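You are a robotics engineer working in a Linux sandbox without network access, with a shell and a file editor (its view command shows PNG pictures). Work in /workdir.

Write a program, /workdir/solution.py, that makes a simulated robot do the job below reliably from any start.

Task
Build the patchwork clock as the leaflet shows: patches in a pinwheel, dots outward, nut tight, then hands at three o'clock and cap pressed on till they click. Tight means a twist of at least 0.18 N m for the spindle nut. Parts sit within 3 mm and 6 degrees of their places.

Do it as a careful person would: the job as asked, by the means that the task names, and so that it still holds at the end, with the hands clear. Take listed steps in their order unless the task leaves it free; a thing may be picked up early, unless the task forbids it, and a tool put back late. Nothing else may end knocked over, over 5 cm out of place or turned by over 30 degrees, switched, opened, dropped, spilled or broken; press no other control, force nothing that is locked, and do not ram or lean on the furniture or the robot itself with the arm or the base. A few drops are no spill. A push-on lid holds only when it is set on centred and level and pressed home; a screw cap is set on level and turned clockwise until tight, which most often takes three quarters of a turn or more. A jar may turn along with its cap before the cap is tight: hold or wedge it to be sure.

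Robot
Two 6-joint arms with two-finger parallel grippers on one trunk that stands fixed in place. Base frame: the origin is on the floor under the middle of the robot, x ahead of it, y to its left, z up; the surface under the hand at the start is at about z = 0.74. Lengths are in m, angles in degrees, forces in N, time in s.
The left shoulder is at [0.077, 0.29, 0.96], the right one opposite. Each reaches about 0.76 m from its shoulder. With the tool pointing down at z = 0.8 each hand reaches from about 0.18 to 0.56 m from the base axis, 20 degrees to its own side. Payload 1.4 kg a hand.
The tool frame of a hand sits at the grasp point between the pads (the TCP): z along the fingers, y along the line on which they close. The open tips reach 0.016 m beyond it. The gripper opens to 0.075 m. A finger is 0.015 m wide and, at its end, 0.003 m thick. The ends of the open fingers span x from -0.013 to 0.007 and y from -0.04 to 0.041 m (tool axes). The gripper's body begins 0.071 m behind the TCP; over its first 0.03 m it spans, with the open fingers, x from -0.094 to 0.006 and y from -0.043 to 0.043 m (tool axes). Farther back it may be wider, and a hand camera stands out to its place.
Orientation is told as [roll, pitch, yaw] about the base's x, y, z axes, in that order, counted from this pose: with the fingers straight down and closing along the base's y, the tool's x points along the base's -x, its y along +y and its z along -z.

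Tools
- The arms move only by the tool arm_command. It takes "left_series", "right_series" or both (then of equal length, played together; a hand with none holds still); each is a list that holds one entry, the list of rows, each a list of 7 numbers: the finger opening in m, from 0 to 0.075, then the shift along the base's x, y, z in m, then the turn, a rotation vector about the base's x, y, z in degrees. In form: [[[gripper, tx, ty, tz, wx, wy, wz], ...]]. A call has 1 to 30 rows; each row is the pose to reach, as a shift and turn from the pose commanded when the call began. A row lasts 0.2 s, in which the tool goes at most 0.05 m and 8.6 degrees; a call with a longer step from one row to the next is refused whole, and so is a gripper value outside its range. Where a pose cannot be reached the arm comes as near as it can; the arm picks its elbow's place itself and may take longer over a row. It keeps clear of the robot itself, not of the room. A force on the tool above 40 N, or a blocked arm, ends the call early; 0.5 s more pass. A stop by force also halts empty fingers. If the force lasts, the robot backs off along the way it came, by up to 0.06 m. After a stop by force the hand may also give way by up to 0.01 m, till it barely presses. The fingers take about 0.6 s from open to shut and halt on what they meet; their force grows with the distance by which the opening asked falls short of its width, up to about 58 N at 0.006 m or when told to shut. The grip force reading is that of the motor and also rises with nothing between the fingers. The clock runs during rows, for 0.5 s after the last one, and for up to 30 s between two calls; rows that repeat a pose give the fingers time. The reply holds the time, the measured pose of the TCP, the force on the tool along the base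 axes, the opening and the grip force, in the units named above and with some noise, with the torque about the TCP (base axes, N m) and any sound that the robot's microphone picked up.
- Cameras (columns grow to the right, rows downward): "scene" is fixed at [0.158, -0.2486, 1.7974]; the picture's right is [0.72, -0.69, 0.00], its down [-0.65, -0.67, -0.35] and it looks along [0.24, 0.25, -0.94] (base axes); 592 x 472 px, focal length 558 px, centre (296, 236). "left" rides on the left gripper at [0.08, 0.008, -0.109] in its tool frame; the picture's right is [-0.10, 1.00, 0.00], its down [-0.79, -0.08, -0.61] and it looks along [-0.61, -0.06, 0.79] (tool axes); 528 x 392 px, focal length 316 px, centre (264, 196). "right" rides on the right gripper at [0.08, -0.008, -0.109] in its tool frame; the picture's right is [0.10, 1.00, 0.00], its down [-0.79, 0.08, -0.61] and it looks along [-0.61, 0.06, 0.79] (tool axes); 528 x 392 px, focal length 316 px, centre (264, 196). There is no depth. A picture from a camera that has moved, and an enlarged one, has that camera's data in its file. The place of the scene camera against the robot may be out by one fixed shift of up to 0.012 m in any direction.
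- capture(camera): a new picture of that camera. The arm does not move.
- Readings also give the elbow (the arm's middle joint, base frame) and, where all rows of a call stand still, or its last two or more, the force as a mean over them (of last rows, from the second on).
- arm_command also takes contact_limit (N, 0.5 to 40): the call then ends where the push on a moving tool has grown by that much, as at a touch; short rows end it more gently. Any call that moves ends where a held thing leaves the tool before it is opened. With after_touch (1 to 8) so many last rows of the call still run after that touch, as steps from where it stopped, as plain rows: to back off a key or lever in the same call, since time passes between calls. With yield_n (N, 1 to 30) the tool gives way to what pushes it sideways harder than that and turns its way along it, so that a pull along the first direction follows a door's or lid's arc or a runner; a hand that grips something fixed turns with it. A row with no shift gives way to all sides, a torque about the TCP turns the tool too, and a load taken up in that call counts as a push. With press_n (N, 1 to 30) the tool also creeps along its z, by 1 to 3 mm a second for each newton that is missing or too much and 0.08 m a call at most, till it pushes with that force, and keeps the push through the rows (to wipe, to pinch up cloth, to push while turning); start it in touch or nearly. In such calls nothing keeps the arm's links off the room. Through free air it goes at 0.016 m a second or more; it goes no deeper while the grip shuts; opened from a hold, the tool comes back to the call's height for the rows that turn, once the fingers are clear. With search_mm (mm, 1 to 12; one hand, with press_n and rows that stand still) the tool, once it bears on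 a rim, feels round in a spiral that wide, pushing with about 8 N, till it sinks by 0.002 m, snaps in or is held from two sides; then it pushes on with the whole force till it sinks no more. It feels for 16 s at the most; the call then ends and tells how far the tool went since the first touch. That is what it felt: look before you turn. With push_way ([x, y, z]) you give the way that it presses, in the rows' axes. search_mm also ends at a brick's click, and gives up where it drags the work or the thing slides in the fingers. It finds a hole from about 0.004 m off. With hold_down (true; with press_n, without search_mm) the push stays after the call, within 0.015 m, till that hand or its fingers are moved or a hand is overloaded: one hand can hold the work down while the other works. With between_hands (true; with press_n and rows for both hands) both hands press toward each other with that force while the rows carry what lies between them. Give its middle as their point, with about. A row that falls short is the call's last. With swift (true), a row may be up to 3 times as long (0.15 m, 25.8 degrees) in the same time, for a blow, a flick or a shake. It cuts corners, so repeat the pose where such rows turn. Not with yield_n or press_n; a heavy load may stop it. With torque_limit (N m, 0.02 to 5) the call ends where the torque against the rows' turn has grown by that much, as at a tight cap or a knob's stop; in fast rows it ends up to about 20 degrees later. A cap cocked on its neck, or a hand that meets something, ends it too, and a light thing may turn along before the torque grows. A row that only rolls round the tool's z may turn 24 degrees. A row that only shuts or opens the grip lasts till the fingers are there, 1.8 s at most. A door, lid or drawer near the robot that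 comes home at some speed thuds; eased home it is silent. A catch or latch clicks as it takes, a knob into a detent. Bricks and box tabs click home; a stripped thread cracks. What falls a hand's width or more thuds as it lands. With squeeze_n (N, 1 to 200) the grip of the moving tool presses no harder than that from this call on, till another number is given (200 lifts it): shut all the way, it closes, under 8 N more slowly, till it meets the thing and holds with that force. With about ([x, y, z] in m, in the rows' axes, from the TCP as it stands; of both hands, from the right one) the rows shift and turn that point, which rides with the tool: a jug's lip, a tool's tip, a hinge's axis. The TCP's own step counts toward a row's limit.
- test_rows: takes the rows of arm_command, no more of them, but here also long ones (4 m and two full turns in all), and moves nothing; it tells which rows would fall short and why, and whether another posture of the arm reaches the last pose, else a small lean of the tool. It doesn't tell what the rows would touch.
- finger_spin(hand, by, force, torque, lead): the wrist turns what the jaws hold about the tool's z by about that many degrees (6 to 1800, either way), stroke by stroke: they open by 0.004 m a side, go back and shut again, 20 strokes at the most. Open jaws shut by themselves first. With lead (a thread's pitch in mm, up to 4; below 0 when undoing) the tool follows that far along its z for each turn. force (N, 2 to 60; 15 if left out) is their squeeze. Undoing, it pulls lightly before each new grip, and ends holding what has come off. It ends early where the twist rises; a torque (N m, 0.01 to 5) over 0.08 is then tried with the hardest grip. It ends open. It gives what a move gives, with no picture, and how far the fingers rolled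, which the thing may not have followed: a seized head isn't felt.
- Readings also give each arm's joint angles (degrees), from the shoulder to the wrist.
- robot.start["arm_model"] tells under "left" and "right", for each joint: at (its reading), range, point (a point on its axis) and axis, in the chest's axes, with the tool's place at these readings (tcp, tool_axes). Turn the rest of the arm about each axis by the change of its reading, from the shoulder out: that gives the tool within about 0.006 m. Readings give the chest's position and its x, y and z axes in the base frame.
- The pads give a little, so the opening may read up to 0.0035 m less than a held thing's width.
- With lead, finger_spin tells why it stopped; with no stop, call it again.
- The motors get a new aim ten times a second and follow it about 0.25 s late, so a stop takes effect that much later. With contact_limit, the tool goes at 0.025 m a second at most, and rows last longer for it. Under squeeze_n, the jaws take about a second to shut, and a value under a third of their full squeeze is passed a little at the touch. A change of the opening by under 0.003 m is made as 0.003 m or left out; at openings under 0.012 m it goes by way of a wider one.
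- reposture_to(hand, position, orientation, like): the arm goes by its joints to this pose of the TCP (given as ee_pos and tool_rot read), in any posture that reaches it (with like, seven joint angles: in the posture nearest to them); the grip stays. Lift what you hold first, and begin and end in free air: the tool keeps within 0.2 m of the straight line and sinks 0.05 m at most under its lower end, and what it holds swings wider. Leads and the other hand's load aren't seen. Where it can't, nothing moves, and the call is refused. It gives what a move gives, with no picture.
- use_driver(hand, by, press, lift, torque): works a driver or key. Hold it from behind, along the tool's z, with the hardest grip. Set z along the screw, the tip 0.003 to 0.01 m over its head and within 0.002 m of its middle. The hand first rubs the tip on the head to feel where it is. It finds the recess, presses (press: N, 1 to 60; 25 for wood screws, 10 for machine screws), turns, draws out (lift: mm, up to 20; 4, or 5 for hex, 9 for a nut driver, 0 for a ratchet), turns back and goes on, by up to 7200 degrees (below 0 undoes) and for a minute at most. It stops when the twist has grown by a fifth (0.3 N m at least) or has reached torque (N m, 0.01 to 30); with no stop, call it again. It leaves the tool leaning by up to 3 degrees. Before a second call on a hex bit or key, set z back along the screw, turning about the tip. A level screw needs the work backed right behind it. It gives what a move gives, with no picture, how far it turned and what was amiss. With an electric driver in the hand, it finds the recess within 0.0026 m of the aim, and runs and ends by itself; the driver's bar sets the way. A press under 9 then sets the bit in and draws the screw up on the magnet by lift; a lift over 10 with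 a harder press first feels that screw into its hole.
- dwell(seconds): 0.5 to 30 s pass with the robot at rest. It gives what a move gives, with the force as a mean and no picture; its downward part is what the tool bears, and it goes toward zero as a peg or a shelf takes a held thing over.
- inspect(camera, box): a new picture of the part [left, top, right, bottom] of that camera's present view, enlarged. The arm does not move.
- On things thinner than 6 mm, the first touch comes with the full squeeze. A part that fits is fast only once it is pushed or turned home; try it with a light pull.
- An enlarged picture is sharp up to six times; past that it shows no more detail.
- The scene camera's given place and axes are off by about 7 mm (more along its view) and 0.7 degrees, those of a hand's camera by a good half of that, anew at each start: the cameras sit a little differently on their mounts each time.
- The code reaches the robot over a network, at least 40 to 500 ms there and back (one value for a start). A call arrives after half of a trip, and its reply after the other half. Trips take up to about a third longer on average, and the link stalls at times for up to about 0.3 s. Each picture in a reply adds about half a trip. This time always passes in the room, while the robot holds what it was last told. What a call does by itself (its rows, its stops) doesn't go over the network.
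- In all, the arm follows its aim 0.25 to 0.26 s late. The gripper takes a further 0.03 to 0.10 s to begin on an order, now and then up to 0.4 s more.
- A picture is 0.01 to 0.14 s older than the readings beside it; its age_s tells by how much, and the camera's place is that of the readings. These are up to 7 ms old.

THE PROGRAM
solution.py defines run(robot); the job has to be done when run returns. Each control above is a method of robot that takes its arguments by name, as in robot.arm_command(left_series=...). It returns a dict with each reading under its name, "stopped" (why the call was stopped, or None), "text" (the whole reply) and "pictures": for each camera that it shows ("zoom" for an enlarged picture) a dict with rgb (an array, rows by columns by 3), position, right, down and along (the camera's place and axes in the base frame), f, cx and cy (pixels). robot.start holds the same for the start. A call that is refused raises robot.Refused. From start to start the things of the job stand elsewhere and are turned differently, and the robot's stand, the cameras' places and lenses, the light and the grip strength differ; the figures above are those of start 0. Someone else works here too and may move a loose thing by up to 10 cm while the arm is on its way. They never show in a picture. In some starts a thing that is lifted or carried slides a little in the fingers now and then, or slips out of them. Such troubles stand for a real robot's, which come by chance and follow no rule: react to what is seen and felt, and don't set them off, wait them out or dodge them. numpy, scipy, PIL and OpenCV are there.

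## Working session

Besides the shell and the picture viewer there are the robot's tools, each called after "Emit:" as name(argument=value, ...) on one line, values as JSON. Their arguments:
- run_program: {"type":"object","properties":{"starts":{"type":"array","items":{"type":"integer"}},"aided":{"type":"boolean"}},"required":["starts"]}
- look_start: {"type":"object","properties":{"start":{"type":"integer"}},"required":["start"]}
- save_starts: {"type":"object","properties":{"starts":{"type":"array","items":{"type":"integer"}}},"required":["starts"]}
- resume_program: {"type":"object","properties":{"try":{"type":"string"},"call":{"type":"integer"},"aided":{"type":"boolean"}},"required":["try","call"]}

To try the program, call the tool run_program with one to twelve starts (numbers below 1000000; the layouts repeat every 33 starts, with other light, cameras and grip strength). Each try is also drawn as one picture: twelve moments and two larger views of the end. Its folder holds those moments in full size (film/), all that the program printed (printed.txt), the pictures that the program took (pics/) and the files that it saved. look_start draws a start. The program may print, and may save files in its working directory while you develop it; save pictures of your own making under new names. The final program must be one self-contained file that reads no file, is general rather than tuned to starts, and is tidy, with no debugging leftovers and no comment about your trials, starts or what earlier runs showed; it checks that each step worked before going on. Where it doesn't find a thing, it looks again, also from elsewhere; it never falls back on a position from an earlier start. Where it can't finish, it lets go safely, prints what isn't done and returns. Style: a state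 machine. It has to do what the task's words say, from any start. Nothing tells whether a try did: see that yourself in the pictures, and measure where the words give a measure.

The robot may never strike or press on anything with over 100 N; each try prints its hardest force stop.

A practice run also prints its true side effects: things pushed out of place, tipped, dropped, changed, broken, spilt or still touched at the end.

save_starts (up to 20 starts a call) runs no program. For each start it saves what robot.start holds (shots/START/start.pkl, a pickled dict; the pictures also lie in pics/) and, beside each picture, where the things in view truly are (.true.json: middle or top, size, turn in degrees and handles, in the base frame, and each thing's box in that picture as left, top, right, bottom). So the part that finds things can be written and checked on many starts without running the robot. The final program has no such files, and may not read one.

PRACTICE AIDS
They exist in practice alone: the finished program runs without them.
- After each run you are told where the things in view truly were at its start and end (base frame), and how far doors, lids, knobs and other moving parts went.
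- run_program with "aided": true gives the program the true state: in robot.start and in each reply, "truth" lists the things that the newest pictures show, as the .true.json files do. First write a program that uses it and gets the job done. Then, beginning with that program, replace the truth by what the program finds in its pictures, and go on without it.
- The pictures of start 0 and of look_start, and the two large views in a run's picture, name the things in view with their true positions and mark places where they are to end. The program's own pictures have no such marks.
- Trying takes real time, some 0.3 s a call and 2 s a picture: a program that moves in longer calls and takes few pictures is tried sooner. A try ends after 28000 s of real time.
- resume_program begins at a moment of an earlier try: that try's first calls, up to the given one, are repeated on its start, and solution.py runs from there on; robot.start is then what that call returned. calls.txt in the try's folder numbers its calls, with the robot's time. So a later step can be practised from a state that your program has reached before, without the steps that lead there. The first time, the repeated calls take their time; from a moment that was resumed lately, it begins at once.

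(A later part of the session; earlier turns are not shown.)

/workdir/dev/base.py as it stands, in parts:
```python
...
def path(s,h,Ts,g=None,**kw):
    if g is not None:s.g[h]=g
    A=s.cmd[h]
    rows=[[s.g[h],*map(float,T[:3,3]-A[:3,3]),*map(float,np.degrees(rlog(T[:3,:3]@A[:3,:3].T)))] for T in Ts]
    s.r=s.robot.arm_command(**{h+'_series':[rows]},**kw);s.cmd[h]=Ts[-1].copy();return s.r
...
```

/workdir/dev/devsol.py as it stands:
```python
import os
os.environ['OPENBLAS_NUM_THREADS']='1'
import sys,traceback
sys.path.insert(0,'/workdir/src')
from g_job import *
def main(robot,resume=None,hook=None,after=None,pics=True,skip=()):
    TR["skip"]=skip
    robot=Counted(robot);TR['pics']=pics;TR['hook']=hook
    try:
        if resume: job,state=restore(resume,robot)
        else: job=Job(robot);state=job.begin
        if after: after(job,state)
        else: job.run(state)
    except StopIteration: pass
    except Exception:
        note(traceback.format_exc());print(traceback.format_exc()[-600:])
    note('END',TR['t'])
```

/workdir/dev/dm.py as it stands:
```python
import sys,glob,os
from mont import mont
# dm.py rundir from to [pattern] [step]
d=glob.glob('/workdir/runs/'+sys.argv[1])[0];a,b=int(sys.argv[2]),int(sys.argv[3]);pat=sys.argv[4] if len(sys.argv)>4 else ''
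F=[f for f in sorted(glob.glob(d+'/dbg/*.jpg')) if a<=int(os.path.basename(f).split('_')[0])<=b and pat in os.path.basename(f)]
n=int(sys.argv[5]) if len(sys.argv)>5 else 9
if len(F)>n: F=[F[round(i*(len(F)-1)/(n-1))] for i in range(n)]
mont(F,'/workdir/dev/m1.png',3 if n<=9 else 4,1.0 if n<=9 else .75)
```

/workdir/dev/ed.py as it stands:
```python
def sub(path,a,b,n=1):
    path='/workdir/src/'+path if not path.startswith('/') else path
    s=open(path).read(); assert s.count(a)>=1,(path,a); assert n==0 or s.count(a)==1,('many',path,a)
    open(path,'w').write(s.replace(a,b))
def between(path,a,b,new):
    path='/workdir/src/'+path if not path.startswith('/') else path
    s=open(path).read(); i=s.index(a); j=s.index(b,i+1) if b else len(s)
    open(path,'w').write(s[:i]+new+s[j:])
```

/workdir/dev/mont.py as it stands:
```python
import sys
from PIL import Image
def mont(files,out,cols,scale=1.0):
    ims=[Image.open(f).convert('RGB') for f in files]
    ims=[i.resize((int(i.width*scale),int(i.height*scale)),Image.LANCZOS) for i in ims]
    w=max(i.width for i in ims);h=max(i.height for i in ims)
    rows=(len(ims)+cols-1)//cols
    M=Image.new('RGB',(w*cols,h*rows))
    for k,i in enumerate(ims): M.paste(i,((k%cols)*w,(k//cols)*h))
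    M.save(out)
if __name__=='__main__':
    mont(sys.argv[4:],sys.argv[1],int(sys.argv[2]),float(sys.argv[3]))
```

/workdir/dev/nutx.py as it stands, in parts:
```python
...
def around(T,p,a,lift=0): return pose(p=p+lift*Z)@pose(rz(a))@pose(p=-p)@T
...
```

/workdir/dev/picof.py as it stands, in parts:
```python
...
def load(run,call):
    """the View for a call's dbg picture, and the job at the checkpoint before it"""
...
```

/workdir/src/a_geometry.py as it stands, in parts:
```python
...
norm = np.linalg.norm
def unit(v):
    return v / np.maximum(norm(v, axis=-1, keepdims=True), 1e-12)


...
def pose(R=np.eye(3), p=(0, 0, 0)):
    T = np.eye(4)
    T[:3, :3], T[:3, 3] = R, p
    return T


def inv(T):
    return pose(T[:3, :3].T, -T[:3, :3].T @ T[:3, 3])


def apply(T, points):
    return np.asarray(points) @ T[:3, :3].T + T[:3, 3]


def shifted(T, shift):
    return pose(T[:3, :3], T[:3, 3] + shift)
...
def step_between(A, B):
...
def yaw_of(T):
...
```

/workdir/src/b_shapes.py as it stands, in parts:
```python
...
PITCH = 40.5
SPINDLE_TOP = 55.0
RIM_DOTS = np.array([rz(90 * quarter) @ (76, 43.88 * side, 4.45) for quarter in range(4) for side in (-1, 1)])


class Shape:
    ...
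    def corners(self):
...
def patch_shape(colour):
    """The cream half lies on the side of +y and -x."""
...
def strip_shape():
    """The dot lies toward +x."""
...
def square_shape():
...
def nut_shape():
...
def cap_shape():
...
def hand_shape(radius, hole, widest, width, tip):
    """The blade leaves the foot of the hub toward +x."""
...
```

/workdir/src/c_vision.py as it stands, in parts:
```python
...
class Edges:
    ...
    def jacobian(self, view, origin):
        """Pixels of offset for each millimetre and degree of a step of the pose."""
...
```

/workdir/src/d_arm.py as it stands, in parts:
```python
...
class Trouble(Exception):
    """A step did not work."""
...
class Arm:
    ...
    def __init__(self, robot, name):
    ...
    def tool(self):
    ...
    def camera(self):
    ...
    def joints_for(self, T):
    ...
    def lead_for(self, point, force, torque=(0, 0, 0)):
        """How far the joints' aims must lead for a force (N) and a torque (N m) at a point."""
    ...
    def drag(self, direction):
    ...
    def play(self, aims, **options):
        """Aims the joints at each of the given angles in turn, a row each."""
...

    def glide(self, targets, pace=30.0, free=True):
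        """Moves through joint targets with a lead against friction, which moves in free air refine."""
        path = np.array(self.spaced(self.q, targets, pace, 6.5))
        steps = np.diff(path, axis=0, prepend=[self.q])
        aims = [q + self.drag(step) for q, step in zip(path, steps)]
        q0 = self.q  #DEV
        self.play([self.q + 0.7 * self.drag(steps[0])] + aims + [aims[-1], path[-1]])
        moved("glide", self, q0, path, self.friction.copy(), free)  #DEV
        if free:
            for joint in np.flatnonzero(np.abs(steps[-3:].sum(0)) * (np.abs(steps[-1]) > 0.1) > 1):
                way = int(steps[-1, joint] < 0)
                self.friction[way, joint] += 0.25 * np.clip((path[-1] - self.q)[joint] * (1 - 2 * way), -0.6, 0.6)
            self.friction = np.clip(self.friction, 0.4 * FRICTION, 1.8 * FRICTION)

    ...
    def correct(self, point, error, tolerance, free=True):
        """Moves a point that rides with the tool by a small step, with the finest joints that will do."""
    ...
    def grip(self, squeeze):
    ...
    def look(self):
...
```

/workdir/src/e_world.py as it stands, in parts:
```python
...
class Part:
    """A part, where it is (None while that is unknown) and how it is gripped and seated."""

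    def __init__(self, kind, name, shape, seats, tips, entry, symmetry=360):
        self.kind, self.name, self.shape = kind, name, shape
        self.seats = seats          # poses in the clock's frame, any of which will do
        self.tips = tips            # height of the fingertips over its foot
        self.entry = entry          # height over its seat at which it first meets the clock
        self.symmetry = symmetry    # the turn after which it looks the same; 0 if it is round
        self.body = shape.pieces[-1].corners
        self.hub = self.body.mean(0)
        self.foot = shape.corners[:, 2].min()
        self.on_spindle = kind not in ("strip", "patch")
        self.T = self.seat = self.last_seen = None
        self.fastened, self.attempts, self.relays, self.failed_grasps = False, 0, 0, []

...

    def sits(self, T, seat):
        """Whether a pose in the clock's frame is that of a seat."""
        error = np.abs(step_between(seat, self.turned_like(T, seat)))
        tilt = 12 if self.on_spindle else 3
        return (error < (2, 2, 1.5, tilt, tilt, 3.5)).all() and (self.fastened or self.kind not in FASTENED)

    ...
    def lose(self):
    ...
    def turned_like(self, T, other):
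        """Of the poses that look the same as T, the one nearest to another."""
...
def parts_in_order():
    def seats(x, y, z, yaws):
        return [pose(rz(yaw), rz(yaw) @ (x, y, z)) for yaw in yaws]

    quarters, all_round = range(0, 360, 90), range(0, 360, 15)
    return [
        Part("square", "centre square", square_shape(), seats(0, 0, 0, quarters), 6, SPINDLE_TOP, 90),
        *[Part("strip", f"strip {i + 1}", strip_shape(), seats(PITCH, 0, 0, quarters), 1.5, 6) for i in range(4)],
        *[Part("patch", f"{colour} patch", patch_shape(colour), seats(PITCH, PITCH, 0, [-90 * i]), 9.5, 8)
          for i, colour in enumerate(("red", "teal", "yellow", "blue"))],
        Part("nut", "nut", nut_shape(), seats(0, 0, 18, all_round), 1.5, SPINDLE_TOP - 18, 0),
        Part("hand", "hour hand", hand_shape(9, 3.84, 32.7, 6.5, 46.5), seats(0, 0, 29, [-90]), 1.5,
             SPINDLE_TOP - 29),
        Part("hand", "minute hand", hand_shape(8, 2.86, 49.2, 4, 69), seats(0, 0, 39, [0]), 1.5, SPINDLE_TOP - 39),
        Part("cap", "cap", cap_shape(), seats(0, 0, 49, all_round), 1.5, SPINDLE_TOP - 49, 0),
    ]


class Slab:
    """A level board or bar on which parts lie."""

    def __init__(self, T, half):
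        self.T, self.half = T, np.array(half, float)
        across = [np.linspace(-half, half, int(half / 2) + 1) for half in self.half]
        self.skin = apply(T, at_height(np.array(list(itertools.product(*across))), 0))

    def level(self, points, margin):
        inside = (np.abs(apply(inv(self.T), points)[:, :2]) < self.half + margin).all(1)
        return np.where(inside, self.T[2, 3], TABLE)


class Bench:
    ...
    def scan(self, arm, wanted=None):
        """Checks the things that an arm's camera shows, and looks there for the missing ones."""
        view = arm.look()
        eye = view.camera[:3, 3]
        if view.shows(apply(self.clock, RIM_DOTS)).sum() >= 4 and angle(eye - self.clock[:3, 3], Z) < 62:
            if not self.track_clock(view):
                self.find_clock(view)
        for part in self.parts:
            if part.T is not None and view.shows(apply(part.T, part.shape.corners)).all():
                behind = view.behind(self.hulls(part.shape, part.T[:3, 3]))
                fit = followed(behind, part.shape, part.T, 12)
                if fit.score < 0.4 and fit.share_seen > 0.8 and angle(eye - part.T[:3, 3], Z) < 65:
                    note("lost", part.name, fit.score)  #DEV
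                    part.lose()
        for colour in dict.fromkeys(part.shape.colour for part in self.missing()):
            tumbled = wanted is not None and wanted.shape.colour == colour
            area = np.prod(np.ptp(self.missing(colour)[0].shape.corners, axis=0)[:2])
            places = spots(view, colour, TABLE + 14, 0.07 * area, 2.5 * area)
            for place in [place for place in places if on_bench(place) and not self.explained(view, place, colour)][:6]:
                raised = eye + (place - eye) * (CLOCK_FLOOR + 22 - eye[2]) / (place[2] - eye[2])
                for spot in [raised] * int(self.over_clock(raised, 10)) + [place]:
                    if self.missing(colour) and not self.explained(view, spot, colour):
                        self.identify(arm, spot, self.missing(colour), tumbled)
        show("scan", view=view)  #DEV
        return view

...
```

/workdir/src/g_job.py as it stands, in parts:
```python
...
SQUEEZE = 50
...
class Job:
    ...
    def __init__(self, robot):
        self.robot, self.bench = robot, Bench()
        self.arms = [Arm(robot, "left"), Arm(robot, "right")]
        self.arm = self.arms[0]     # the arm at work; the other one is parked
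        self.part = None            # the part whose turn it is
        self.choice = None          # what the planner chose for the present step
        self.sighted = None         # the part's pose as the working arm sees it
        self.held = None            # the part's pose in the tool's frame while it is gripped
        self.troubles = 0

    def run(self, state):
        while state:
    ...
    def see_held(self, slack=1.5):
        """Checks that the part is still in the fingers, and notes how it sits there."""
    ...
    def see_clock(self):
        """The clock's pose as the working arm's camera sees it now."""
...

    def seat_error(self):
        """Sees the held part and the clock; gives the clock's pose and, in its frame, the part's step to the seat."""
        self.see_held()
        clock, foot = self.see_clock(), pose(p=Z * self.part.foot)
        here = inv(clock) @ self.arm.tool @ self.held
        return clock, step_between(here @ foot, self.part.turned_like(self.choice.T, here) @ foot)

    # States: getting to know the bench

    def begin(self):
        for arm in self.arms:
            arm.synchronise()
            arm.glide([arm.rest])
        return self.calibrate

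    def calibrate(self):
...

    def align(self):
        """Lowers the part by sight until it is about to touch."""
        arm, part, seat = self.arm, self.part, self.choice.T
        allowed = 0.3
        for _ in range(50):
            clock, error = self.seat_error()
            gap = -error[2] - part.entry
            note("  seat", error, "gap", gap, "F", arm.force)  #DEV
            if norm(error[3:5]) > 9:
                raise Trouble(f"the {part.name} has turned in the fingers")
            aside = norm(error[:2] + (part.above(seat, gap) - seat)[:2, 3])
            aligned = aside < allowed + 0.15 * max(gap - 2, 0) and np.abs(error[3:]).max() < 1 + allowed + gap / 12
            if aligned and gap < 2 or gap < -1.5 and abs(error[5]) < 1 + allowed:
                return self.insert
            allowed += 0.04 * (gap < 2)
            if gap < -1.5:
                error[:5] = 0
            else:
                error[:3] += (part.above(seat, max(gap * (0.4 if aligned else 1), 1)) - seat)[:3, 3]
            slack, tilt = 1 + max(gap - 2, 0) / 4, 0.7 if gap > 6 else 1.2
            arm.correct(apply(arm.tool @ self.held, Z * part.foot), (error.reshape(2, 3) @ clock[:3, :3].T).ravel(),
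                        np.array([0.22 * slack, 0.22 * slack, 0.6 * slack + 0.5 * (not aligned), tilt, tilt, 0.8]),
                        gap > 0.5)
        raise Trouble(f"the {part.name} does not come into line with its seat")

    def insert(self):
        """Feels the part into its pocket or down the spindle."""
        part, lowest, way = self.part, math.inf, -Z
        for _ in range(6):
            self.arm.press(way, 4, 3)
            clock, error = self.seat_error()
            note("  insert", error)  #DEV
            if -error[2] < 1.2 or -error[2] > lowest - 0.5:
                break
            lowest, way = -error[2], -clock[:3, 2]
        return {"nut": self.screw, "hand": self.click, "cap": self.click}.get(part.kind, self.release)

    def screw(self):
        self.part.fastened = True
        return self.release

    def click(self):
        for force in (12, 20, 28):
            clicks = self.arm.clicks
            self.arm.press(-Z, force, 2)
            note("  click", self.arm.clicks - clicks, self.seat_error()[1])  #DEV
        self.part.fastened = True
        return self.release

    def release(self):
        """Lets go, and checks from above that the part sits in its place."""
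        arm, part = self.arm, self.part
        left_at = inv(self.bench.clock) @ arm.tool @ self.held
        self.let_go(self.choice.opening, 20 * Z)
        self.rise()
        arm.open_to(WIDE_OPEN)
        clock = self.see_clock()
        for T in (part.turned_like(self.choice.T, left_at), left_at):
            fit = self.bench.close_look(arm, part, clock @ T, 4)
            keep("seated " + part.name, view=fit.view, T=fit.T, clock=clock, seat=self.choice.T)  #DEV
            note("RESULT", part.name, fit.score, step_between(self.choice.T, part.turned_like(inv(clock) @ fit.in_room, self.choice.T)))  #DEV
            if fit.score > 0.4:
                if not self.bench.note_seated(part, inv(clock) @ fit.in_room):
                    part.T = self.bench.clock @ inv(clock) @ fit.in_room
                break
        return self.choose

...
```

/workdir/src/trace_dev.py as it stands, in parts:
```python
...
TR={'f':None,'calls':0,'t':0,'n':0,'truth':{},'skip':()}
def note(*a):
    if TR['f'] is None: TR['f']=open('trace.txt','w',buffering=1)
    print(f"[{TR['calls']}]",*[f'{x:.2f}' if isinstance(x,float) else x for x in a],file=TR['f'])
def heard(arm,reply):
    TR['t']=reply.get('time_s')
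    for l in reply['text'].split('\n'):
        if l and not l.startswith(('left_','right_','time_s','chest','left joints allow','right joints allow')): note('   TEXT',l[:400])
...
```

```bash
cd /workdir && dev/tr 022_start1 0 999 'stroke|after|before|TEXT|STATE|Error|line' 260
```

```text
[353] before clock boa [445. -6. 782.] y-88.0 t0 [740. 825.] centre sq [433. -7. 779.] y95.0 t0 [770. 788.] spindle n [433. -7. 796.] y-103.0 t0 [791. 800.]
[355] stroke 195.00 q [38.1 55.89 60.01 69.01 -14.1 -100.] lag [-0.11 1.41 -0.89 1.09 1.63 -1.09] F [-5. -4.7 1.] T [-0.04 -0.03 0.07] w 24.60 dp [1.18 -2.97 -1.29]
[357] after clock boa [445. -7. 782.] y-89.0 t0 [740. 825.] centre sq [433. -7. 779.] y94.0 t0 [770. 788.] spindle n [433. -7. 795.] y60.0 t0 [790. 799.]
[367] STATE screw t 666.00
[369] stroke 195.00 q [37.86 54.74 62.09 67.06 -12.7 -99.11] lag [-0.16 1.62 -1.3 1.48 1.21 -1.13] F [-6.7 -4.4 -0.7] T [-0.07 -0.01 0.09] w 23.40 dp [-1.8 1.34 -1.55]
[371] after clock boa [445. -7. 782.] y-91.0 t0 [740. 825.] centre sq [433. -7. 779.] y92.0 t0 [770. 788.] spindle n [433. -7. 794.] y-131.0 t0 [790. 799.]
[379] STATE screw t 697.20
[381] stroke 195.00 q [38.43 53.73 64.33 65.42 -14.08 -100.49] lag [0.48 1.58 -1.21 1.32 1.46 -0.69] F [-5.5 -7. 0.5] T [-0.11 0. 0.07] w 23.40 dp [-0.17 -0.71 -1.61]
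[383] after clock boa [444. -8. 782.] y-91.0 t0 [740. 825.] centre sq [432. -8. 779.] y92.0 t0 [770. 788.] spindle n [432. -7. 793.] y48.0 t0 [789. 798.]
[393] STATE screw t 730.80
[395] stroke 195.00 q [38.04 54. 64.13 65.54 -12.98 -100.8] lag [0.15 1.72 -1.58 1.76 1.04 -0.92] F [-7.2 -5.6 0.1] T [-0.08 0.03 0.07] w 23.40 dp [-2.25 2.01 -2.09]
[397] after clock boa [444. -8. 782.] y-91.0 t0 [740. 825.] centre sq [432. -8. 779.] y92.0 t0 [770. 788.] spindle n [432. -8. 793.] y-133.0 t0 [788. 797.]
[411] STATE screw t 767.70
[412] TEXT stopped in row 24 (right hand): the held thing left the tool; the commanded pose is now the measured one
 File "/workdir/dev/devsol.py", line 12, in main
 if after: after(job,state)
 File "solution.py", line 7, in after
 stroke(job,0)
 File "/workdir/dev/nutx.py", line 20, in stroke
 File "/workdir/src/d_arm.py", line 152, in play
```

```bash
cd /workdir && python3 dev/dm.py 022_start1 360 412 '' 6; ls runs/022_start1/film; tail -3 runs/022_start1/calls.txt | cut -c1-300
```

```text
00_347s.png
01_370s.png
02_418s.png
03_440s.png
04_464s.png
05_521s.png
06_554s.png
07_616s.png
08_653s.png
09_692s.png
10_774s.png
11_775s.png
411 767.7 s arm_command
412 773.9 s arm_command
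413 774.9 s reposture_to
```

View /workdir/dev/m1.png

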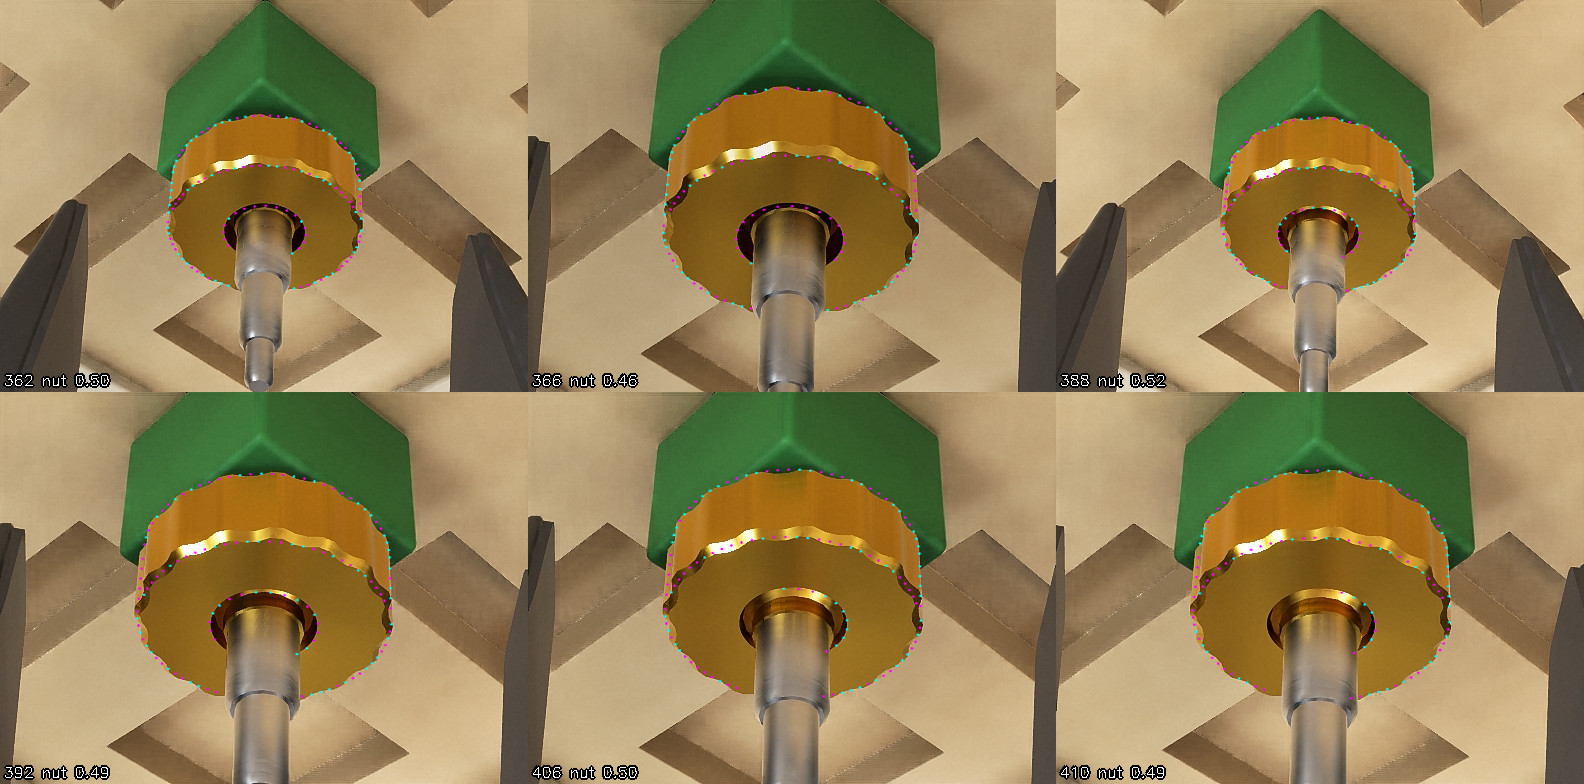

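```bash
cd /workdir && cat >> dev/nutx.py <<'EOF'
def steps(job,F,n,da):
    arm=job.arm;tool=arm.tool;p=apply(tool@job.held,job.part.hub);last=arm.q
    for a in np.arange(1,n+1)*-da:
        q=arm.joints_for(around(tool,p,a))
        lead=jacobian(arm.side,q+arm.offsets,p).T@np.r_[np.array([0,0,-F])/1000/DEG,0,0,0]/STIFFNESS
        arm.play([q+arm.drag(q-last)+lead]*3);last=q
        arm.look();T=TR['truth']
        note('step',float(a),'tool',float(yaw_of(arm.tool@inv(tool))),'nut',T['spindle nut']['yaw'],'clock',T['clock board']['yaw'],T['clock board']['tilt'],'lag',arm.aim-arm.q,'F',arm.force,'T',arm.torque,'w',arm.width,'dp',apply(arm.tool@job.held,job.part.hub)-p)
    arm.play([arm.q])
EOF
cat > solution.py <<'EOF'
import sys; sys.path.insert(0,'/workdir/dev')
from nutx import *
def after(job,state):
    arm=job.arm
    arm.grip(50)
    steps(job,0,18,3)
    note('F10');steps(job,10,12,2)
    note('F20');steps(job,20,12,2)
def run(robot): main(robot,resume='/workdir/runs/022_start1/ck/0411_screw.pkl',after=after)
EOF
```

```text
(no output)
```

Emit:
resume_program(try="022_start1", call=411, aided=true)

```text
start 1: the program ran to its end; ended at 848 s after 88 calls; force stops 0; side effects: clock centre is still touched; clock nut is still touched; picture: runs/023_start1/film.png
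truly, at the start (base frame, m): clock board middle [0.443, -0.009, 0.782], turned -89.0 degrees; clock patch middle [0.357, 0.148, 0.756], turned 98.0 degrees; clock patch middle [0.36, 0.234, 0.757], turned -36.0 degrees; clock patch middle [0.574, 0.178, 0.756], turned -179.0 degrees; clock patch middle [0.576, 0.283, 0.756], turned 41.0 degrees; hour strip middle [0.562, -0.136, 0.753], turned -87.0 degrees; hour strip middle [0.55, -0.202, 0.753], turned -90.0 degrees; hour strip middle [0.558, -0.284, 0.753], turned 58.0 degrees; hour strip middle [0.476, -0.258, 0.753], turned -86.0 degrees; centre square middle [0.423, -0.128, 0.755], turned 49.0 degrees; spindle nut middle [0.458, -0.204, 0.75], turned 125.0 degrees; hour hand middle [0.381, -0.182, 0.757], turned 166.0 degrees; minute hand middle [0.28, -0.267, 0.744], turned -141.0 degrees; clock parts board middle [0.48, -0.23, 0.746], turned -90.0 degrees; patch board middle [0.465, 0.215, 0.743], turned -90.0 degrees
truly, at the end (base frame, m): clock board middle [0.448, -0.008, 0.782], turned -101.0 degrees; clock patch middle [0.357, 0.148, 0.756], turned 98.0 degrees; clock patch middle [0.36, 0.234, 0.757], turned -36.0 degrees; clock patch middle [0.574, 0.178, 0.756], turned -179.0 degrees; clock patch middle [0.576, 0.283, 0.756], turned 41.0 degrees; hour strip middle [0.476, -0.258, 0.753], turned -86.0 degrees; centre square middle [0.436, -0.006, 0.779], turned 71.0 degrees; spindle nut middle [0.436, -0.006, 0.792], turned 161.0 degrees; minute hand middle [0.28, -0.267, 0.744], turned -141.0 degrees; patch board middle [0.465, 0.215, 0.743], turned -90.0 degrees; clock parts board middle [0.48, -0.23, 0.746], turned -90.0 degrees; clock leaflet middle [0.762, -0.081, 0.873], turned -91.0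 degrees
```

```bash
cd /workdir && dev/tr 023_start1 0 999 '' 260
```

```text
[414] step -3.00 tool -3.32 nut -136.00 clock -91.00 0 lag [-0.01 -1.57 1.05 -1.86 0.52 -0.97] F [6.9 4.4 0.7] T [0.13 -0.07 0.06] w 24.60 dp [0.61 -0.48 0.41]
[416] step -6.00 tool -6.74 nut -139.00 clock -91.00 0 lag [-0.11 -1.43 0.8 -1.54 -0.9 -0.44] F [7.5 6. 1.1] T [-0.07 0.2 0.1] w 24.60 dp [0.66 -0.53 0.43]
[418] step -9.00 tool -9.37 nut -142.00 clock -91.00 0 lag [-0.09 -1.68 1.27 -2.03 -0.98 -0.84] F [5.5 3.5 -0.8] T [0.14 -0.08 0.07] w 24.60 dp [0.83 -0.72 0.42]
[420] step -12.00 tool -12.75 nut -145.00 clock -91.00 0 lag [-0.13 -1.59 1.06 -1.75 -0.98 -0.43] F [7.4 6.2 2.] T [-0.01 0.13 0.07] w 24.60 dp [0.7 -0.4 0.28]
[422] step -15.00 tool -15.65 nut -148.00 clock -91.00 0 lag [-0.17 -1.56 1. -1.71 -0.93 -0.5] F [8.5 5.7 2.1] T [-0.04 0.17 0.08] w 24.60 dp [0.55 -0.27 0.31]
[424] step -18.00 tool -18.30 nut -151.00 clock -91.00 0 lag [-0.18 -1.5 0.9 -1.68 -0.94 -0.85] F [7.6 5.6 1.1] T [-0.03 0.15 0.12] w 24.60 dp [0.49 -0.24 0.26]
[426] step -21.00 tool -21.14 nut -153.00 clock -91.00 0 lag [-0.05 -1.63 1.16 -1.95 -1.03 -1.15] F [8.5 5.9 1.2] T [-0.07 0.24 0.14] w 24.60 dp [1.14 -0.82 0.34]
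[428] step -24.00 tool -23.97 nut -155.00 clock -91.00 0 lag [-0.18 -1.6 1.1 -1.98 -0.97 -1.21] F [7.8 5.2 1.] T [-0.01 0.11 0.2] w 24.60 dp [0.39 -0.4 0.32]
[430] step -27.00 tool -27.29 nut -156.00 clock -91.00 0 lag [-0.11 -1.4 0.67 -1.55 -0.99 -0.95] F [3.6 3.8 -1.4] T [0. 0.07 0.16] w 24.20 dp [0.53 -0.79 0.1]
[432] step -30.00 tool -30.59 nut -156.00 clock -91.00 0 lag [-0.05 -1.59 1.02 -1.8 -1.09 -0.69] F [6. 4.8 0.3] T [0. 0.05 0.05] w 23.80 dp [0.7 -0.74 0.11]
[434] step -33.00 tool -34.24 nut -155.00 clock -91.00 0 lag [-0.08 -1.41 0.71 -1.45 -0.86 -0.02] F [7.3 6.2 1.2] T [-0.02 0.16 -0.03] w 23.40 dp [0.72 -0.99 0.23]
[436] step -36.00 tool -35.90 nut -155.00 clock -91.00 0 lag [-0.11 -1.61 1.09 -1.98 -1.08 -1.35] F [4.8 2.7 -1.1] T [0. 0.08 0.18] w 23.00 dp [0.64 -0.63 0.23]
[438] step -39.00 tool -38.55 nut -157.00 clock -91.00 0 lag [-0.13 -1.19 0.3 -1.25 -1.12 -1.68] F [5.6 5. -0.3] T [0.01 0.05 0.3] w 23.00 dp [0.64 -0.38 0.25]
[440] step -42.00 tool -41.27 nut -160.00 clock -93.00 0 lag [-0.21 -1.38 0.67 -1.49 -1.04 -1.9] F [6.1 4.2 -0.3] T [-0.01 0.04 0.26] w 23.00 dp [0.89 0.22 0.27]
[442] step -45.00 tool -43.94 nut -162.00 clock -93.00 0 lag [-0.15 -1.47 0.84 -1.67 -1.14 -2.29] F [7.8 4.3 1.1] T [0. 0.07 0.37] w 23.00 dp [1.31 -0.05 0.27]
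[444] step -48.00 tool -46.98 nut -164.00 clock -95.00 0 lag [-0.08 -1.6 1.04 -1.6 -1.22 -2.3] F [7.1 5.9 1.7] T [-0.03 0.04 0.37] w 23.00 dp [2.34 0.4 0.19]
[446] step -51.00 tool -50.99 nut -168.00 clock -99.00 0 lag [-0.09 -1.68 1.21 -1.38 -0.98 -1.3] F [4.7 4.4 -1.1] T [-0.01 0.02 0.12] w 23.00 dp [3.29 1.09 0.31]
[448] step -54.00 tool -53.23 nut -170.00 clock -100.00 0 lag [-0.09 -1.79 1.41 -1.51 -1.13 -2.05] F [6.3 4.3 -0.5] T [-0.03 0.04 0.36] w 23.00 dp [3.78 1.49 0.3]
[449] F10
[451] step -2.00 tool -0.43 nut -171.00 clock -100.00 0 lag [-0.01 1.83 2.37 -0.82 -1.38 -2.77] F [5. 3.4 10.] T [0.05 -0.01 0.43] w 23.00 dp [-0.33 -0.83 -1.04]
[453] step -4.00 tool -1.89 nut -172.00 clock -100.00 0 lag [0.04 1.73 2.56 -1.03 -1.5 -3.34] F [4.7 2.6 9.3] T [0.01 0.03 0.5] w 23.00 dp [-0.1 -1.14 -1.12]
[455] step -6.00 tool -3.45 nut -173.00 clock -100.00 0 lag [-0. 1.67 2.66 -1.12 -1.61 -3.73] F [5. 4.2 10.] T [0.01 0.03 0.55] w 23.00 dp [-0.33 -0.82 -1.15]
[457] step -8.00 tool -5.26 nut -174.00 clock -100.00 0 lag [-0.02 1.62 2.76 -1.2 -1.64 -3.9] F [5.3 3.1 10.8] T [0.01 0.06 0.6] w 23.40 dp [-0.39 -0.71 -1.15]
[459] step -10.00 tool -7.15 nut -175.00 clock -101.00 0 lag [-0.05 2.02 1.92 -0.34 -1.67 -3.98] F [6. 3.7 9.3] T [0.01 0.09 0.68] w 23.40 dp [-0.49 -0.53 -1.49]
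[461] step -12.00 tool -8.91 nut -176.00 clock -101.00 0 lag [-0.02 1.96 2.04 -0.43 -1.74 -4.23] F [3.9 2.7 7.6] T [0. 0.05 0.74] w 23.40 dp [-0.32 -0.67 -1.49]
[463] step -14.00 tool -10.57 nut -177.00 clock -101.00 0 lag [-0.01 1.89 2.17 -0.56 -1.79 -4.58] F [3.2 2.3 8.2] T [0.05 0.08 0.72] w 23.80 dp [-0.27 -0.86 -1.49]
[465] step -16.00 tool -12.94 nut -178.00 clock -101.00 0 lag [0.03 1.87 2.23 -0.63 -1.77 -4.25] F [4.8 2. 7.9] T [0.03 0.05 0.65] w 23.80 dp [-0.33 -1.19 -1.41]
[467] step -18.00 tool -14.95 nut -178.00 clock -101.00 0 lag [-0.01 1.81 2.32 -0.66 -1.8 -4.18] F [3.4 1.4 7.6] T [0.01 0.09 0.68] w 24.20 dp [-0.58 -0.82 -1.52]
[469] step -20.00 tool -16.89 nut -179.00 clock -101.00 0 lag [-0.02 1.79 2.33 -0.65 -1.79 -4.24] F [2.9 1.3 7.] T [0.01 0.09 0.69] w 24.20 dp [-0.61 -0.9 -1.63]
[471] step -22.00 tool -19.44 nut -179.00 clock -101.00 0 lag [-0.02 1.75 2.37 -0.65 -1.67 -3.7] F [4.3 3.1 7.3] T [0.06 0.07 0.6] w 24.20 dp [-0.69 -0.93 -1.74]
[473] step -24.00 tool -21.29 nut -180.00 clock -101.00 0 lag [-0.02 1.73 2.39 -0.67 -1.74 -3.84] F [3.7 2.7 7.4] T [0.05 0.11 0.59] w 24.60 dp [-0.85 -0.93 -1.84]
[474] F20
[476] step -2.00 tool -0.41 nut 180.00 clock -101.00 0 lag [-0.03 5.17 3.79 0.75 -1.42 -2.76] F [3.8 2.9 19.1] T [0.04 0.08 0.44] w 24.60 dp [-1.13 -1.34 -2.54]
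[478] step -4.00 tool -1.98 nut 179.00 clock -101.00 0 lag [0.01 5.2 3.85 0.72 -1.6 -3.2] F [1.2 1.5 15.9] T [0.08 0.11 0.55] w 24.60 dp [-1.06 -1.44 -2.73]
[480] step -6.00 tool -3.96 nut 178.00 clock -101.00 0 lag [0.02 5.38 3.83 0.77 -1.58 -3.23] F [1.4 0.3 15.7] T [0.01 0.06 0.36] w 24.60 dp [-1.01 -1.65 -3.11]
[482] step -8.00 tool -7.25 nut 176.00 clock -101.00 0 lag [0.03 5.59 3.83 0.84 -1.27 -1.99] F [3. 1.9 18.2] T [0.06 0.05 0.25] w 24.60 dp [-0.94 -1.76 -3.22]
[484] step -10.00 tool -9.12 nut 174.00 clock -101.00 0 lag [0.05 5.77 3.88 0.79 -1.35 -2.13] F [0.1 0. 17.9] T [0.04 0.06 0.28] w 24.60 dp [-0.99 -1.85 -3.31]
[486] step -12.00 tool -11.08 nut 172.00 clock -101.00 0 lag [0.05 5.97 3.72 0.77 -1.35 -2.18] F [0. -0.9 16.9] T [0.01 0. 0.33] w 24.60 dp [-0.93 -1.85 -3.3]
[488] step -14.00 tool -13.02 nut 170.00 clock -101.00 0 lag [0.04 6.16 3.51 0.79 -1.44 -2.2] F [-2.1 -1.6 18.7] T [0.01 0.04 0.34] w 24.60 dp [-1.13 -1.61 -3.46]
[490] step -16.00 tool -14.98 nut 168.00 clock -101.00 0 lag [-0. 6.39 3.28 1.78 -1.36 -2.22] F [-0.9 -0.6 18.2] T [0.01 0.03 0.34] w 24.60 dp [-1.29 -1.62 -3.38]
[492] step -18.00 tool -16.95 nut 166.00 clock -101.00 0 lag [-0.08 6.64 2.91 2.85 -1.35 -2.18] F [-1.8 -1.8 18.1] T [0.13 -0.13 0.32] w 24.60 dp [-1.87 -1.24 -3.25]
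[494] step -20.00 tool -18.69 nut 164.00 clock -101.00 0 lag [-0.01 6.56 3.05 3.15 -1.45 -2.5] F [-3.8 -3.1 17.5] T [0.17 -0.1 0.33] w 24.60 dp [-2.15 -2.21 -3.52]
[496] step -22.00 tool -20.56 nut 163.00 clock -101.00 0 lag [0.03 6.76 2.7 3.1 -1.52 -2.65] F [-4.6 -3.6 18.7] T [0.19 -0.07 0.4] w 24.60 dp [-1.66 -2.07 -3.51]
[498] step -24.00 tool -22.36 nut 161.00 clock -101.00 0 lag [-0.04 6.68 3.33 2.43 -1.5 -2.79] F [-1.2 -2.4 18.2] T [0.2 -0.04 0.41] w 24.60 dp [-1.74 -1.6 -3.37]
[499] END 848.30
```

```bash
cd /workdir && python3 - <<'EOF'
import pickle
s=pickle.load(open('shots/0/start.pkl','rb'));print([k for k in s]);print(s['text'][-500:])
EOF
grep -n -i -E "crack|click|thud|sound|heard" -r runs/*/trace.txt runs/*/printed.txt runs/*/calls.txt | head; cat dev/ed.py; sed -n 230,320p src/c_vision.py
```

```text
['stopped', 'text', 'time_s', 'left_ee_pos', 'left_tool_rot', 'left_ft_force', 'left_ft_torque', 'left_grip_width', 'left_finger_force', 'left_joint angles', 'left_elbow', 'right_ee_pos', 'right_tool_rot', 'right_ft_force', 'right_ft_torque', 'right_grip_width', 'right_finger_force', 'right_joint angles', 'right_elbow', 'chest position', 'chest axes', 'pictures', 'arm_model']
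left_joint angles: [29.5, 12.3, 0.0, 92.8, 73.9, 88.9, 28.7]
left_elbow: [0.127, 0.2618, 1.218]
right_ee_pos: [0.2559, -0.4687, 0.9709]
right_tool_rot: [-0.3, 1.4, -0.9]
right_ft_force: [-0.1, -1.0, -0.1]
right_ft_torque: [-0.01, 0.0, -0.02]
right_grip_width: 0.0749
right_finger_force: 0.0
right_joint angles: [-34.6, 5.7, 0.0, 101.0, 74.4, 91.1, -33.6]
right_elbow: [0.098, -0.3259, 1.2231]
chest position: [-0.0001, 0.0, 0.96]
chest axes: [[1.0, -0.0004, 0.0], [0.0004, 1.0, 0.0], [0.0, 0.0, 1.0]]
def sub(path,a,b,n=1):
    path='/workdir/src/'+path if not path.startswith('/') else path
    s=open(path).read(); assert s.count(a)>=1,(path,a); assert n==0 or s.count(a)==1,('many',path,a)
    open(path,'w').write(s.replace(a,b))
def between(path,a,b,new):
    path='/workdir/src/'+path if not path.startswith('/') else path
    s=open(path).read(); i=s.index(a); j=s.index(b,i+1) if b else len(s)
    open(path,'w').write(s[:i]+new+s[j:])


def guesses(view, shape, place, rotations):
    """For each rotation, the pose near a place of the room whose outline fits best; the likeliest first."""
    size, centre = 48, shape.middle
    place = apply(inv(view.camera), place)
    scale = size * place[2] / (view.f * 1.15 * shape.span)
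    origin = view.project(place) - size / 2 / scale
    crop = np.c_[np.eye(2) * 3 * scale, 1 + 3 * (size / 2 - origin * scale)]
    strength, least = view.strength(shape.colour)
    strength = cv2.warpAffine(strength, crop, (6 * size, 6 * size), borderMode=cv2.BORDER_REPLICATE)
    seen = cv2.warpAffine((~view.hidden()).astype(np.uint8), crop, (6 * size, 6 * size))
    field = edge_field(strength, seen * (cv2.dilate(strength, np.ones((7, 7))) > least), 0.04)
    field = cv2.GaussianBlur(cv2.resize(field, (2 * size, 2 * size), interpolation=cv2.INTER_AREA), (0, 0), 0.6)
    found = []
    for R in rotations:
        R = view.camera[:3, :3].T @ R
        T = pose(R, place - R @ centre)
        drawn = (view.draw(shape, T, origin - 1 / (3 * scale), 3 * scale, 3 * size) == BODY).astype(np.float32)
        drawn = cv2.resize(drawn, (size, size), interpolation=cv2.INTER_AREA)
        _, match, _, at = cv2.minMaxLoc(cv2.matchTemplate(field, drawn, cv2.TM_CCORR))
        shift = np.r_[(np.array(at) - size / 2) / scale * place[2] / view.f, 0]
        found.append((match / (np.hypot(*np.gradient(drawn)).sum() + 1) ** 0.6, shifted(T, shift)))
    return [T for _, T in sorted(found, key=lambda entry: -entry[0])]


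def followed(view, shape, T, slack, spread=(6, 3)):
    """A fit near a pose in the room; the search is widened up to the slack if a narrow one fails."""
    T = inv(view.camera) @ T
    fit = Fit(view, shape, T, min(slack, 5), spread)
    if slack > 5:
        for shift in at_height(circle(0.7 * slack, 8), 0):
            if fit.score < 0.55:
                fit = max(fit, Fit(view, shape, shifted(T, shift), 5, spread), key=by_score)
    return fit


def polished(fit):
    """The best of a fit and of new fits begun near it."""
    for slack, step in zip((6, 3, 3, 3, 3, 1.5), (np.zeros(3), 7 * X, -7 * X, 7 * Y, -7 * Y, np.zeros(3))):
        if fit.score < 0.85:
            fit = max(fit, Fit(fit.view, fit.shape, stepped(fit.T, np.r_[0, 0, 0, step]), slack), key=by_score)
    return fit


def by_score(fit):
    return fit.score


def dark_dots(view):
    """The pixels of small dark dots on a light ground."""
    grey = view.image[..., 0]
    ground = cv2.morphologyEx(grey, cv2.MORPH_CLOSE, np.ones((15, 15), np.uint8))
    mask = ((grey < 0.72 * ground) & (ground > 110) & ~view.hidden()).astype(np.uint8)
    _, _, boxes, middles = cv2.connectedComponentsWithStats(mask)
    width, height, area = boxes[:, 2:].T
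    return middles[(area > 2) & (area > 0.45 * width * height) & (np.maximum(width, height) < 16)]


def clock_fit(view, shape):
    """Finds the clock by the dots on its rim, but for a number of quarter turns."""
    pixels = dark_dots(view)
    places = view.on_level(pixels, CLOCK_FLOOR + RIM_DOTS[0, 2])
    pixels, seen = pixels[on_bench(places)], places[on_bench(places), :2] @ (1, 1j)
    model, found = RIM_DOTS[:, :2] @ (1, 1j), {}
    for (a, b), (i, j) in itertools.product(itertools.permutations(seen, 2), [(0, 1), (1, 2), (0, 2), (1, 3)]):
        factor = (b - a) / (model[j] - model[i])
        if 0.85 < abs(factor) < 1.15:
            gaps = np.abs((a + (model - model[i]) * factor)[:, None] - seen)
            near = gaps.min(1) < 9
            if near.sum() >= 4:
                found[frozenset(gaps.argmin(1)[near])] = RIM_DOTS[near], pixels[gaps.argmin(1)[near]]
    fits = []
    for points, matched in sorted(found.values(), key=lambda entry: -len(entry[0]))[:4]:
        flat = (matched - view.centre) / view.f
        _, vectors, shifts, _ = cv2.solvePnPGeneric(points, flat, np.eye(3), None, flags=cv2.SOLVEPNP_IPPE)
        for vector, shift in zip(vectors, shifts):
            T = pose(turn(vector.ravel() / DEG), shift.ravel())
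            if tilt_of(view.camera @ T) < 14 and abs((view.camera @ T)[2, 3] - CLOCK_FLOOR) < 50:
                fits.append(Fit(view, shape, T, 4))
    return max((fit for fit in fits if fit.score > 0.6), key=by_score, default=None)


def on_bench(points):
    """Whether points lie over the part of the table that is in front of the leaflet."""
    return (points[..., 0] > 160) & (points[..., 0] < 720) & (np.abs(points[..., 1]) < 580)
```

```bash
cd /workdir/dev && python3 - <<'EOF'
from ed import *
sub('b_shapes.py','SPINDLE_TOP = 55.0\n','SPINDLE_TOP = 55.0\nSPINDLE_STEPS = [(SPINDLE_TOP, 1.6), (49.0, 2.6), (39.0, 3.6), (28.5, 5.0)]  # top and radius of each step\n')
between('e_world.py','    def __init__(self, kind, name, shape, seats, tips, entry','    def sits','''    def __init__(self, kind, name, shape, seats, tips, hole=0.0, symmetry=360):
        self.kind, self.name, self.shape = kind, name, shape
        self.seats = seats          # poses in the clock's frame, any of which will do
        self.tips = tips            # height of the fingertips over its origin
        self.symmetry = symmetry    # the turn after which it looks the same; 0 if it is round
        self.on_spindle = hole > 0
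        # The heights over its seat at which it can catch on the way down, each with the play it has there.
        self.ledges = [(top - seats[0][2, 3], hole - radius) for top, radius in SPINDLE_STEPS
                       if 0 < hole - radius < (5 if top == SPINDLE_TOP else 2.5)] or [(6.0, 0.4)]
        self.body = shape.pieces[-1].corners
        self.hub = self.body.mean(0)
        self.foot = shape.corners[:, 2].min()
        self.T = self.seat = self.last_seen = None
        self.fastened, self.attempts, self.relays, self.failed_grasps = False, 0, 0, []

    def above(self, seat, height=None):
        """A pose on the way down to a seat; without a height, one that is clear of the spindle."""
        if height is None:
            height = SPINDLE_TOP + 16 - seat[2, 3] - self.foot
        return shifted(seat, height * Z + unit(seat[:3, 3] * (1, 1, 0)) * np.clip(height / 2 - 5, 0, 8))

    def next_ledge(self, height):
        return next((ledge for ledge in self.ledges if ledge[0] < height + 1.6), self.ledges[-1])

''')
between('e_world.py','        Part("square"','class Slab','''        Part("square", "centre square", square_shape(), seats(0, 0, 0, quarters), 6, 5.65, 90),
        *[Part("strip", f"strip {i + 1}", strip_shape(), seats(PITCH, 0, 0, quarters), 1.5) for i in range(4)],
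        *[Part("patch", f"{colour} patch", patch_shape(colour), seats(PITCH, PITCH, 0, [-90 * i]), 9.5)
          for i, colour in enumerate(("red", "teal", "yellow", "blue"))],
        Part("nut", "nut", nut_shape(), seats(0, 0, 18, all_round), 2, 5.44, 0),
        Part("hand", "hour hand", hand_shape(9, 3.84, 32.7, 6.5, 46.5), seats(0, 0, 29, [-90]), 1.5, 3.84),
        Part("hand", "minute hand", hand_shape(8, 2.86, 49.2, 4, 69), seats(0, 0, 39, [0]), 1.5, 2.86),
        Part("cap", "cap", cap_shape(), seats(0, 0, 49, all_round), 1.5, 1.85, 0),
    ]


''')
sub('d_arm.py','''    def glide(self, targets''','''    def sinking(self, point):
        """How a point that rides with the tool moves for each millimetre that the shoulder alone lowers it."""
        way = self.jacobian(point)[:3, 1]
        return way / -way[2]

    def sink(self, point, depth, force):
        """Lowers the tool from the shoulder by a depth, pushes down with a force and then eases off."""
        shoulder, lead = np.eye(6)[1], self.lead_for(point, -force * Z)
        start = self.q + self.drag(shoulder)
        end = start - shoulder * depth / self.jacobian(point)[2, 1]
        q0 = self.q  #DEV
        self.play([*np.linspace(start, end, 3), *np.linspace(end, end + lead, 4)[1:], end + lead])
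        note("  sank", depth, force, self.q - q0, self.jacobian(point)[:3] @ (self.q - q0), self.force)  #DEV
        self.play([self.q])

    def glide(self, targets''')
between('g_job.py','    def seat_error(self):','    # States: getting to know','''    def seat_error(self):
        """Sees the held part and the clock; gives the clock's pose and, in its frame, the part's step to the seat."""
        self.see_held()
        clock, foot = self.see_clock(), pose(p=Z * self.part.foot)
        here = inv(clock) @ shifted(self.arm.tool @ self.held, self.depth_error * self.sight())
        return clock, step_between(here @ foot, self.part.turned_like(self.choice.T, here) @ foot)

    def foot(self):
        return apply(self.arm.tool @ self.held, Z * self.part.foot)

    def sight(self):
        return unit(self.foot() - self.arm.camera[:3, 3])

''')
between('g_job.py','    def align(self):','    def screw(self):','''    def align(self):
        """Steers the part by sight to just above the next ledge that it has to pass."""
        arm, part, seat = self.arm, self.part, self.choice.T
        eased, before = 0.0, math.inf
        for _ in range(40):
            clock, error = self.seat_error()
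            self.ledge, play = part.next_ledge(-error[2])
            gap, drift = -error[2] - self.ledge, arm.sinking(self.foot()) @ clock[:3, :3] * (1, 1, 0)

            def way_to(gap):
                return error[:3] + (part.above(seat, self.ledge + gap) - seat)[:3, 3] - drift * min(gap, 2.5)

            aside, yaw, far = norm(way_to(gap)), abs(error[5]), max(gap - 2.5, 0)
            note("  seat", error, "ledge", self.ledge, "gap", gap, "aside", aside, "F", arm.force)  #DEV
            if norm(error[3:5]) > 9:
                raise Trouble(f"the {part.name} has turned in the fingers")
            if gap < -1.6:
                return self.lower
            allowed = max(0.2, play / 3) + eased + 0.15 * far
            aligned = aside < allowed and np.abs(error[3:]).max() < 1.1 + allowed
            if aligned and not far:
                return self.insert
            eased += 0.03 * (not far)
            caught, before = abs(aside - before) < 0.1 * aside, aside
            error[:3] = way_to(max(0.4 * gap if aligned else gap + 1.2 * caught * (far > 0), 1.3))
            slack, tilt = max(0.18, 0.6 * allowed), 0.7 if gap > 6 else 1.2
            arm.correct(self.foot(), (error.reshape(2, 3) @ clock[:3, :3].T).ravel(),
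                        np.array([slack, slack, 0.9 + far / 6, tilt, tilt, 0.8]), -error[2] > part.ledges[0][0] + 0.5)
        raise Trouble(f"the {part.name} does not come into line with its seat")

    def insert(self):
        """Lets the part sink past the ledge; if it lands on it, that tells the error of its seen depth."""
        self.arm.sink(self.foot(), 2, 2)
        _, error = self.seat_error()
        gap = -error[2] - self.ledge
        note("  insert", error, "gap", gap, "depth", self.depth_error, "sight", self.sight() @ self.bench.clock[:3, :3])  #DEV
        if gap > -1.6:
            self.misses += 1
            self.depth_error -= 0.7 * gap / self.sight()[2] * self.part.on_spindle
            if self.misses > 8:
                raise Trouble(f"the {self.part.name} does not go in")
        return self.align

    def lower(self):
        """Slides the part down its pocket or its step of the spindle, turning it true."""
        part, lowest = self.part, math.inf
        for _ in range(8):
            clock, error = self.seat_error()
            note("  lower", error)  #DEV
            if (-error[2] < 0.8 or -error[2] > lowest - 0.4) and abs(error[5]) < 1.2:
                break
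            lowest = -error[2]
            self.arm.correct(self.foot(), np.r_[-clock[:3, 2] * max(lowest - 3, 0), 0, 0, error[5]],
                             np.array([0.3, 0.3, 0.5, 1, 1, 0.6]), False)
            self.arm.sink(self.foot(), 2, 2)
        return {"nut": self.screw, "hand": self.click, "cap": self.click}.get(part.kind, self.release)

''')
between('g_job.py','    def click(self):','    def release(self):','''    def click(self):
        for force in (8, 14, 20, 26, 32):
            clicks = self.arm.clicks
            self.arm.sink(self.foot(), 1, force)
            note("  click", self.arm.clicks - clicks, self.seat_error()[1])  #DEV
            if self.arm.clicks > clicks:
                break
        self.part.fastened = True
        return self.release

''')
sub('g_job.py','''        self.troubles = 0

''','''        self.depth_error = 0.0      # how much farther from the camera it is than it seems
        self.ledge = None           # the height over its seat that it is about to pass
        self.misses = self.troubles = 0

''')
sub('g_job.py','''        part.lose()
        arm.grip(SQUEEZE)
''','''        self.depth_error, self.misses = 0.0, 0
        part.lose()
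        arm.grip(SQUEEZE)
''')
sub('g_job.py','aside, yaw, far = norm(way_to(gap)), abs(error[5]), max(gap - 2.5, 0)','aside, far = norm(way_to(gap)), max(gap - 2.5, 0)')
sub('trace_dev.py',"    for l in reply['text']","    for k in reply:\n        if k not in KEYS: KEYS.add(k);note('   KEY',k,str(reply[k])[:100])\n    for l in reply['text']")
sub('trace_dev.py',"def note(*a):","KEYS=set(['stopped','text','time_s','chest position','chest axes','pictures','arm_model','truth']+[a+b for a in('left_','right_') for b in('ee_pos','tool_rot','ft_force','ft_torque','grip_width','finger_force','joint angles','elbow')])\ndef note(*a):")
EOF
cd .. && grep -n "entry" src/*.py | grep -v "lambda entry\|def entry\|\.entry(" ; cat > solution.py <<'EOF'
import sys; sys.path.insert(0,'/workdir/dev')
from devsol import *
def hook(job,state):
    if job.troubles>3: raise StopIteration
def run(robot): main(robot,hook=hook,skip=('strip','patch','nut'))
EOF
```

```text
src/trace_dev.py:58:            if k in('shape','seats','tips','entry','body','hub') or not hasattr(p,k): setattr(p,k,v)
```

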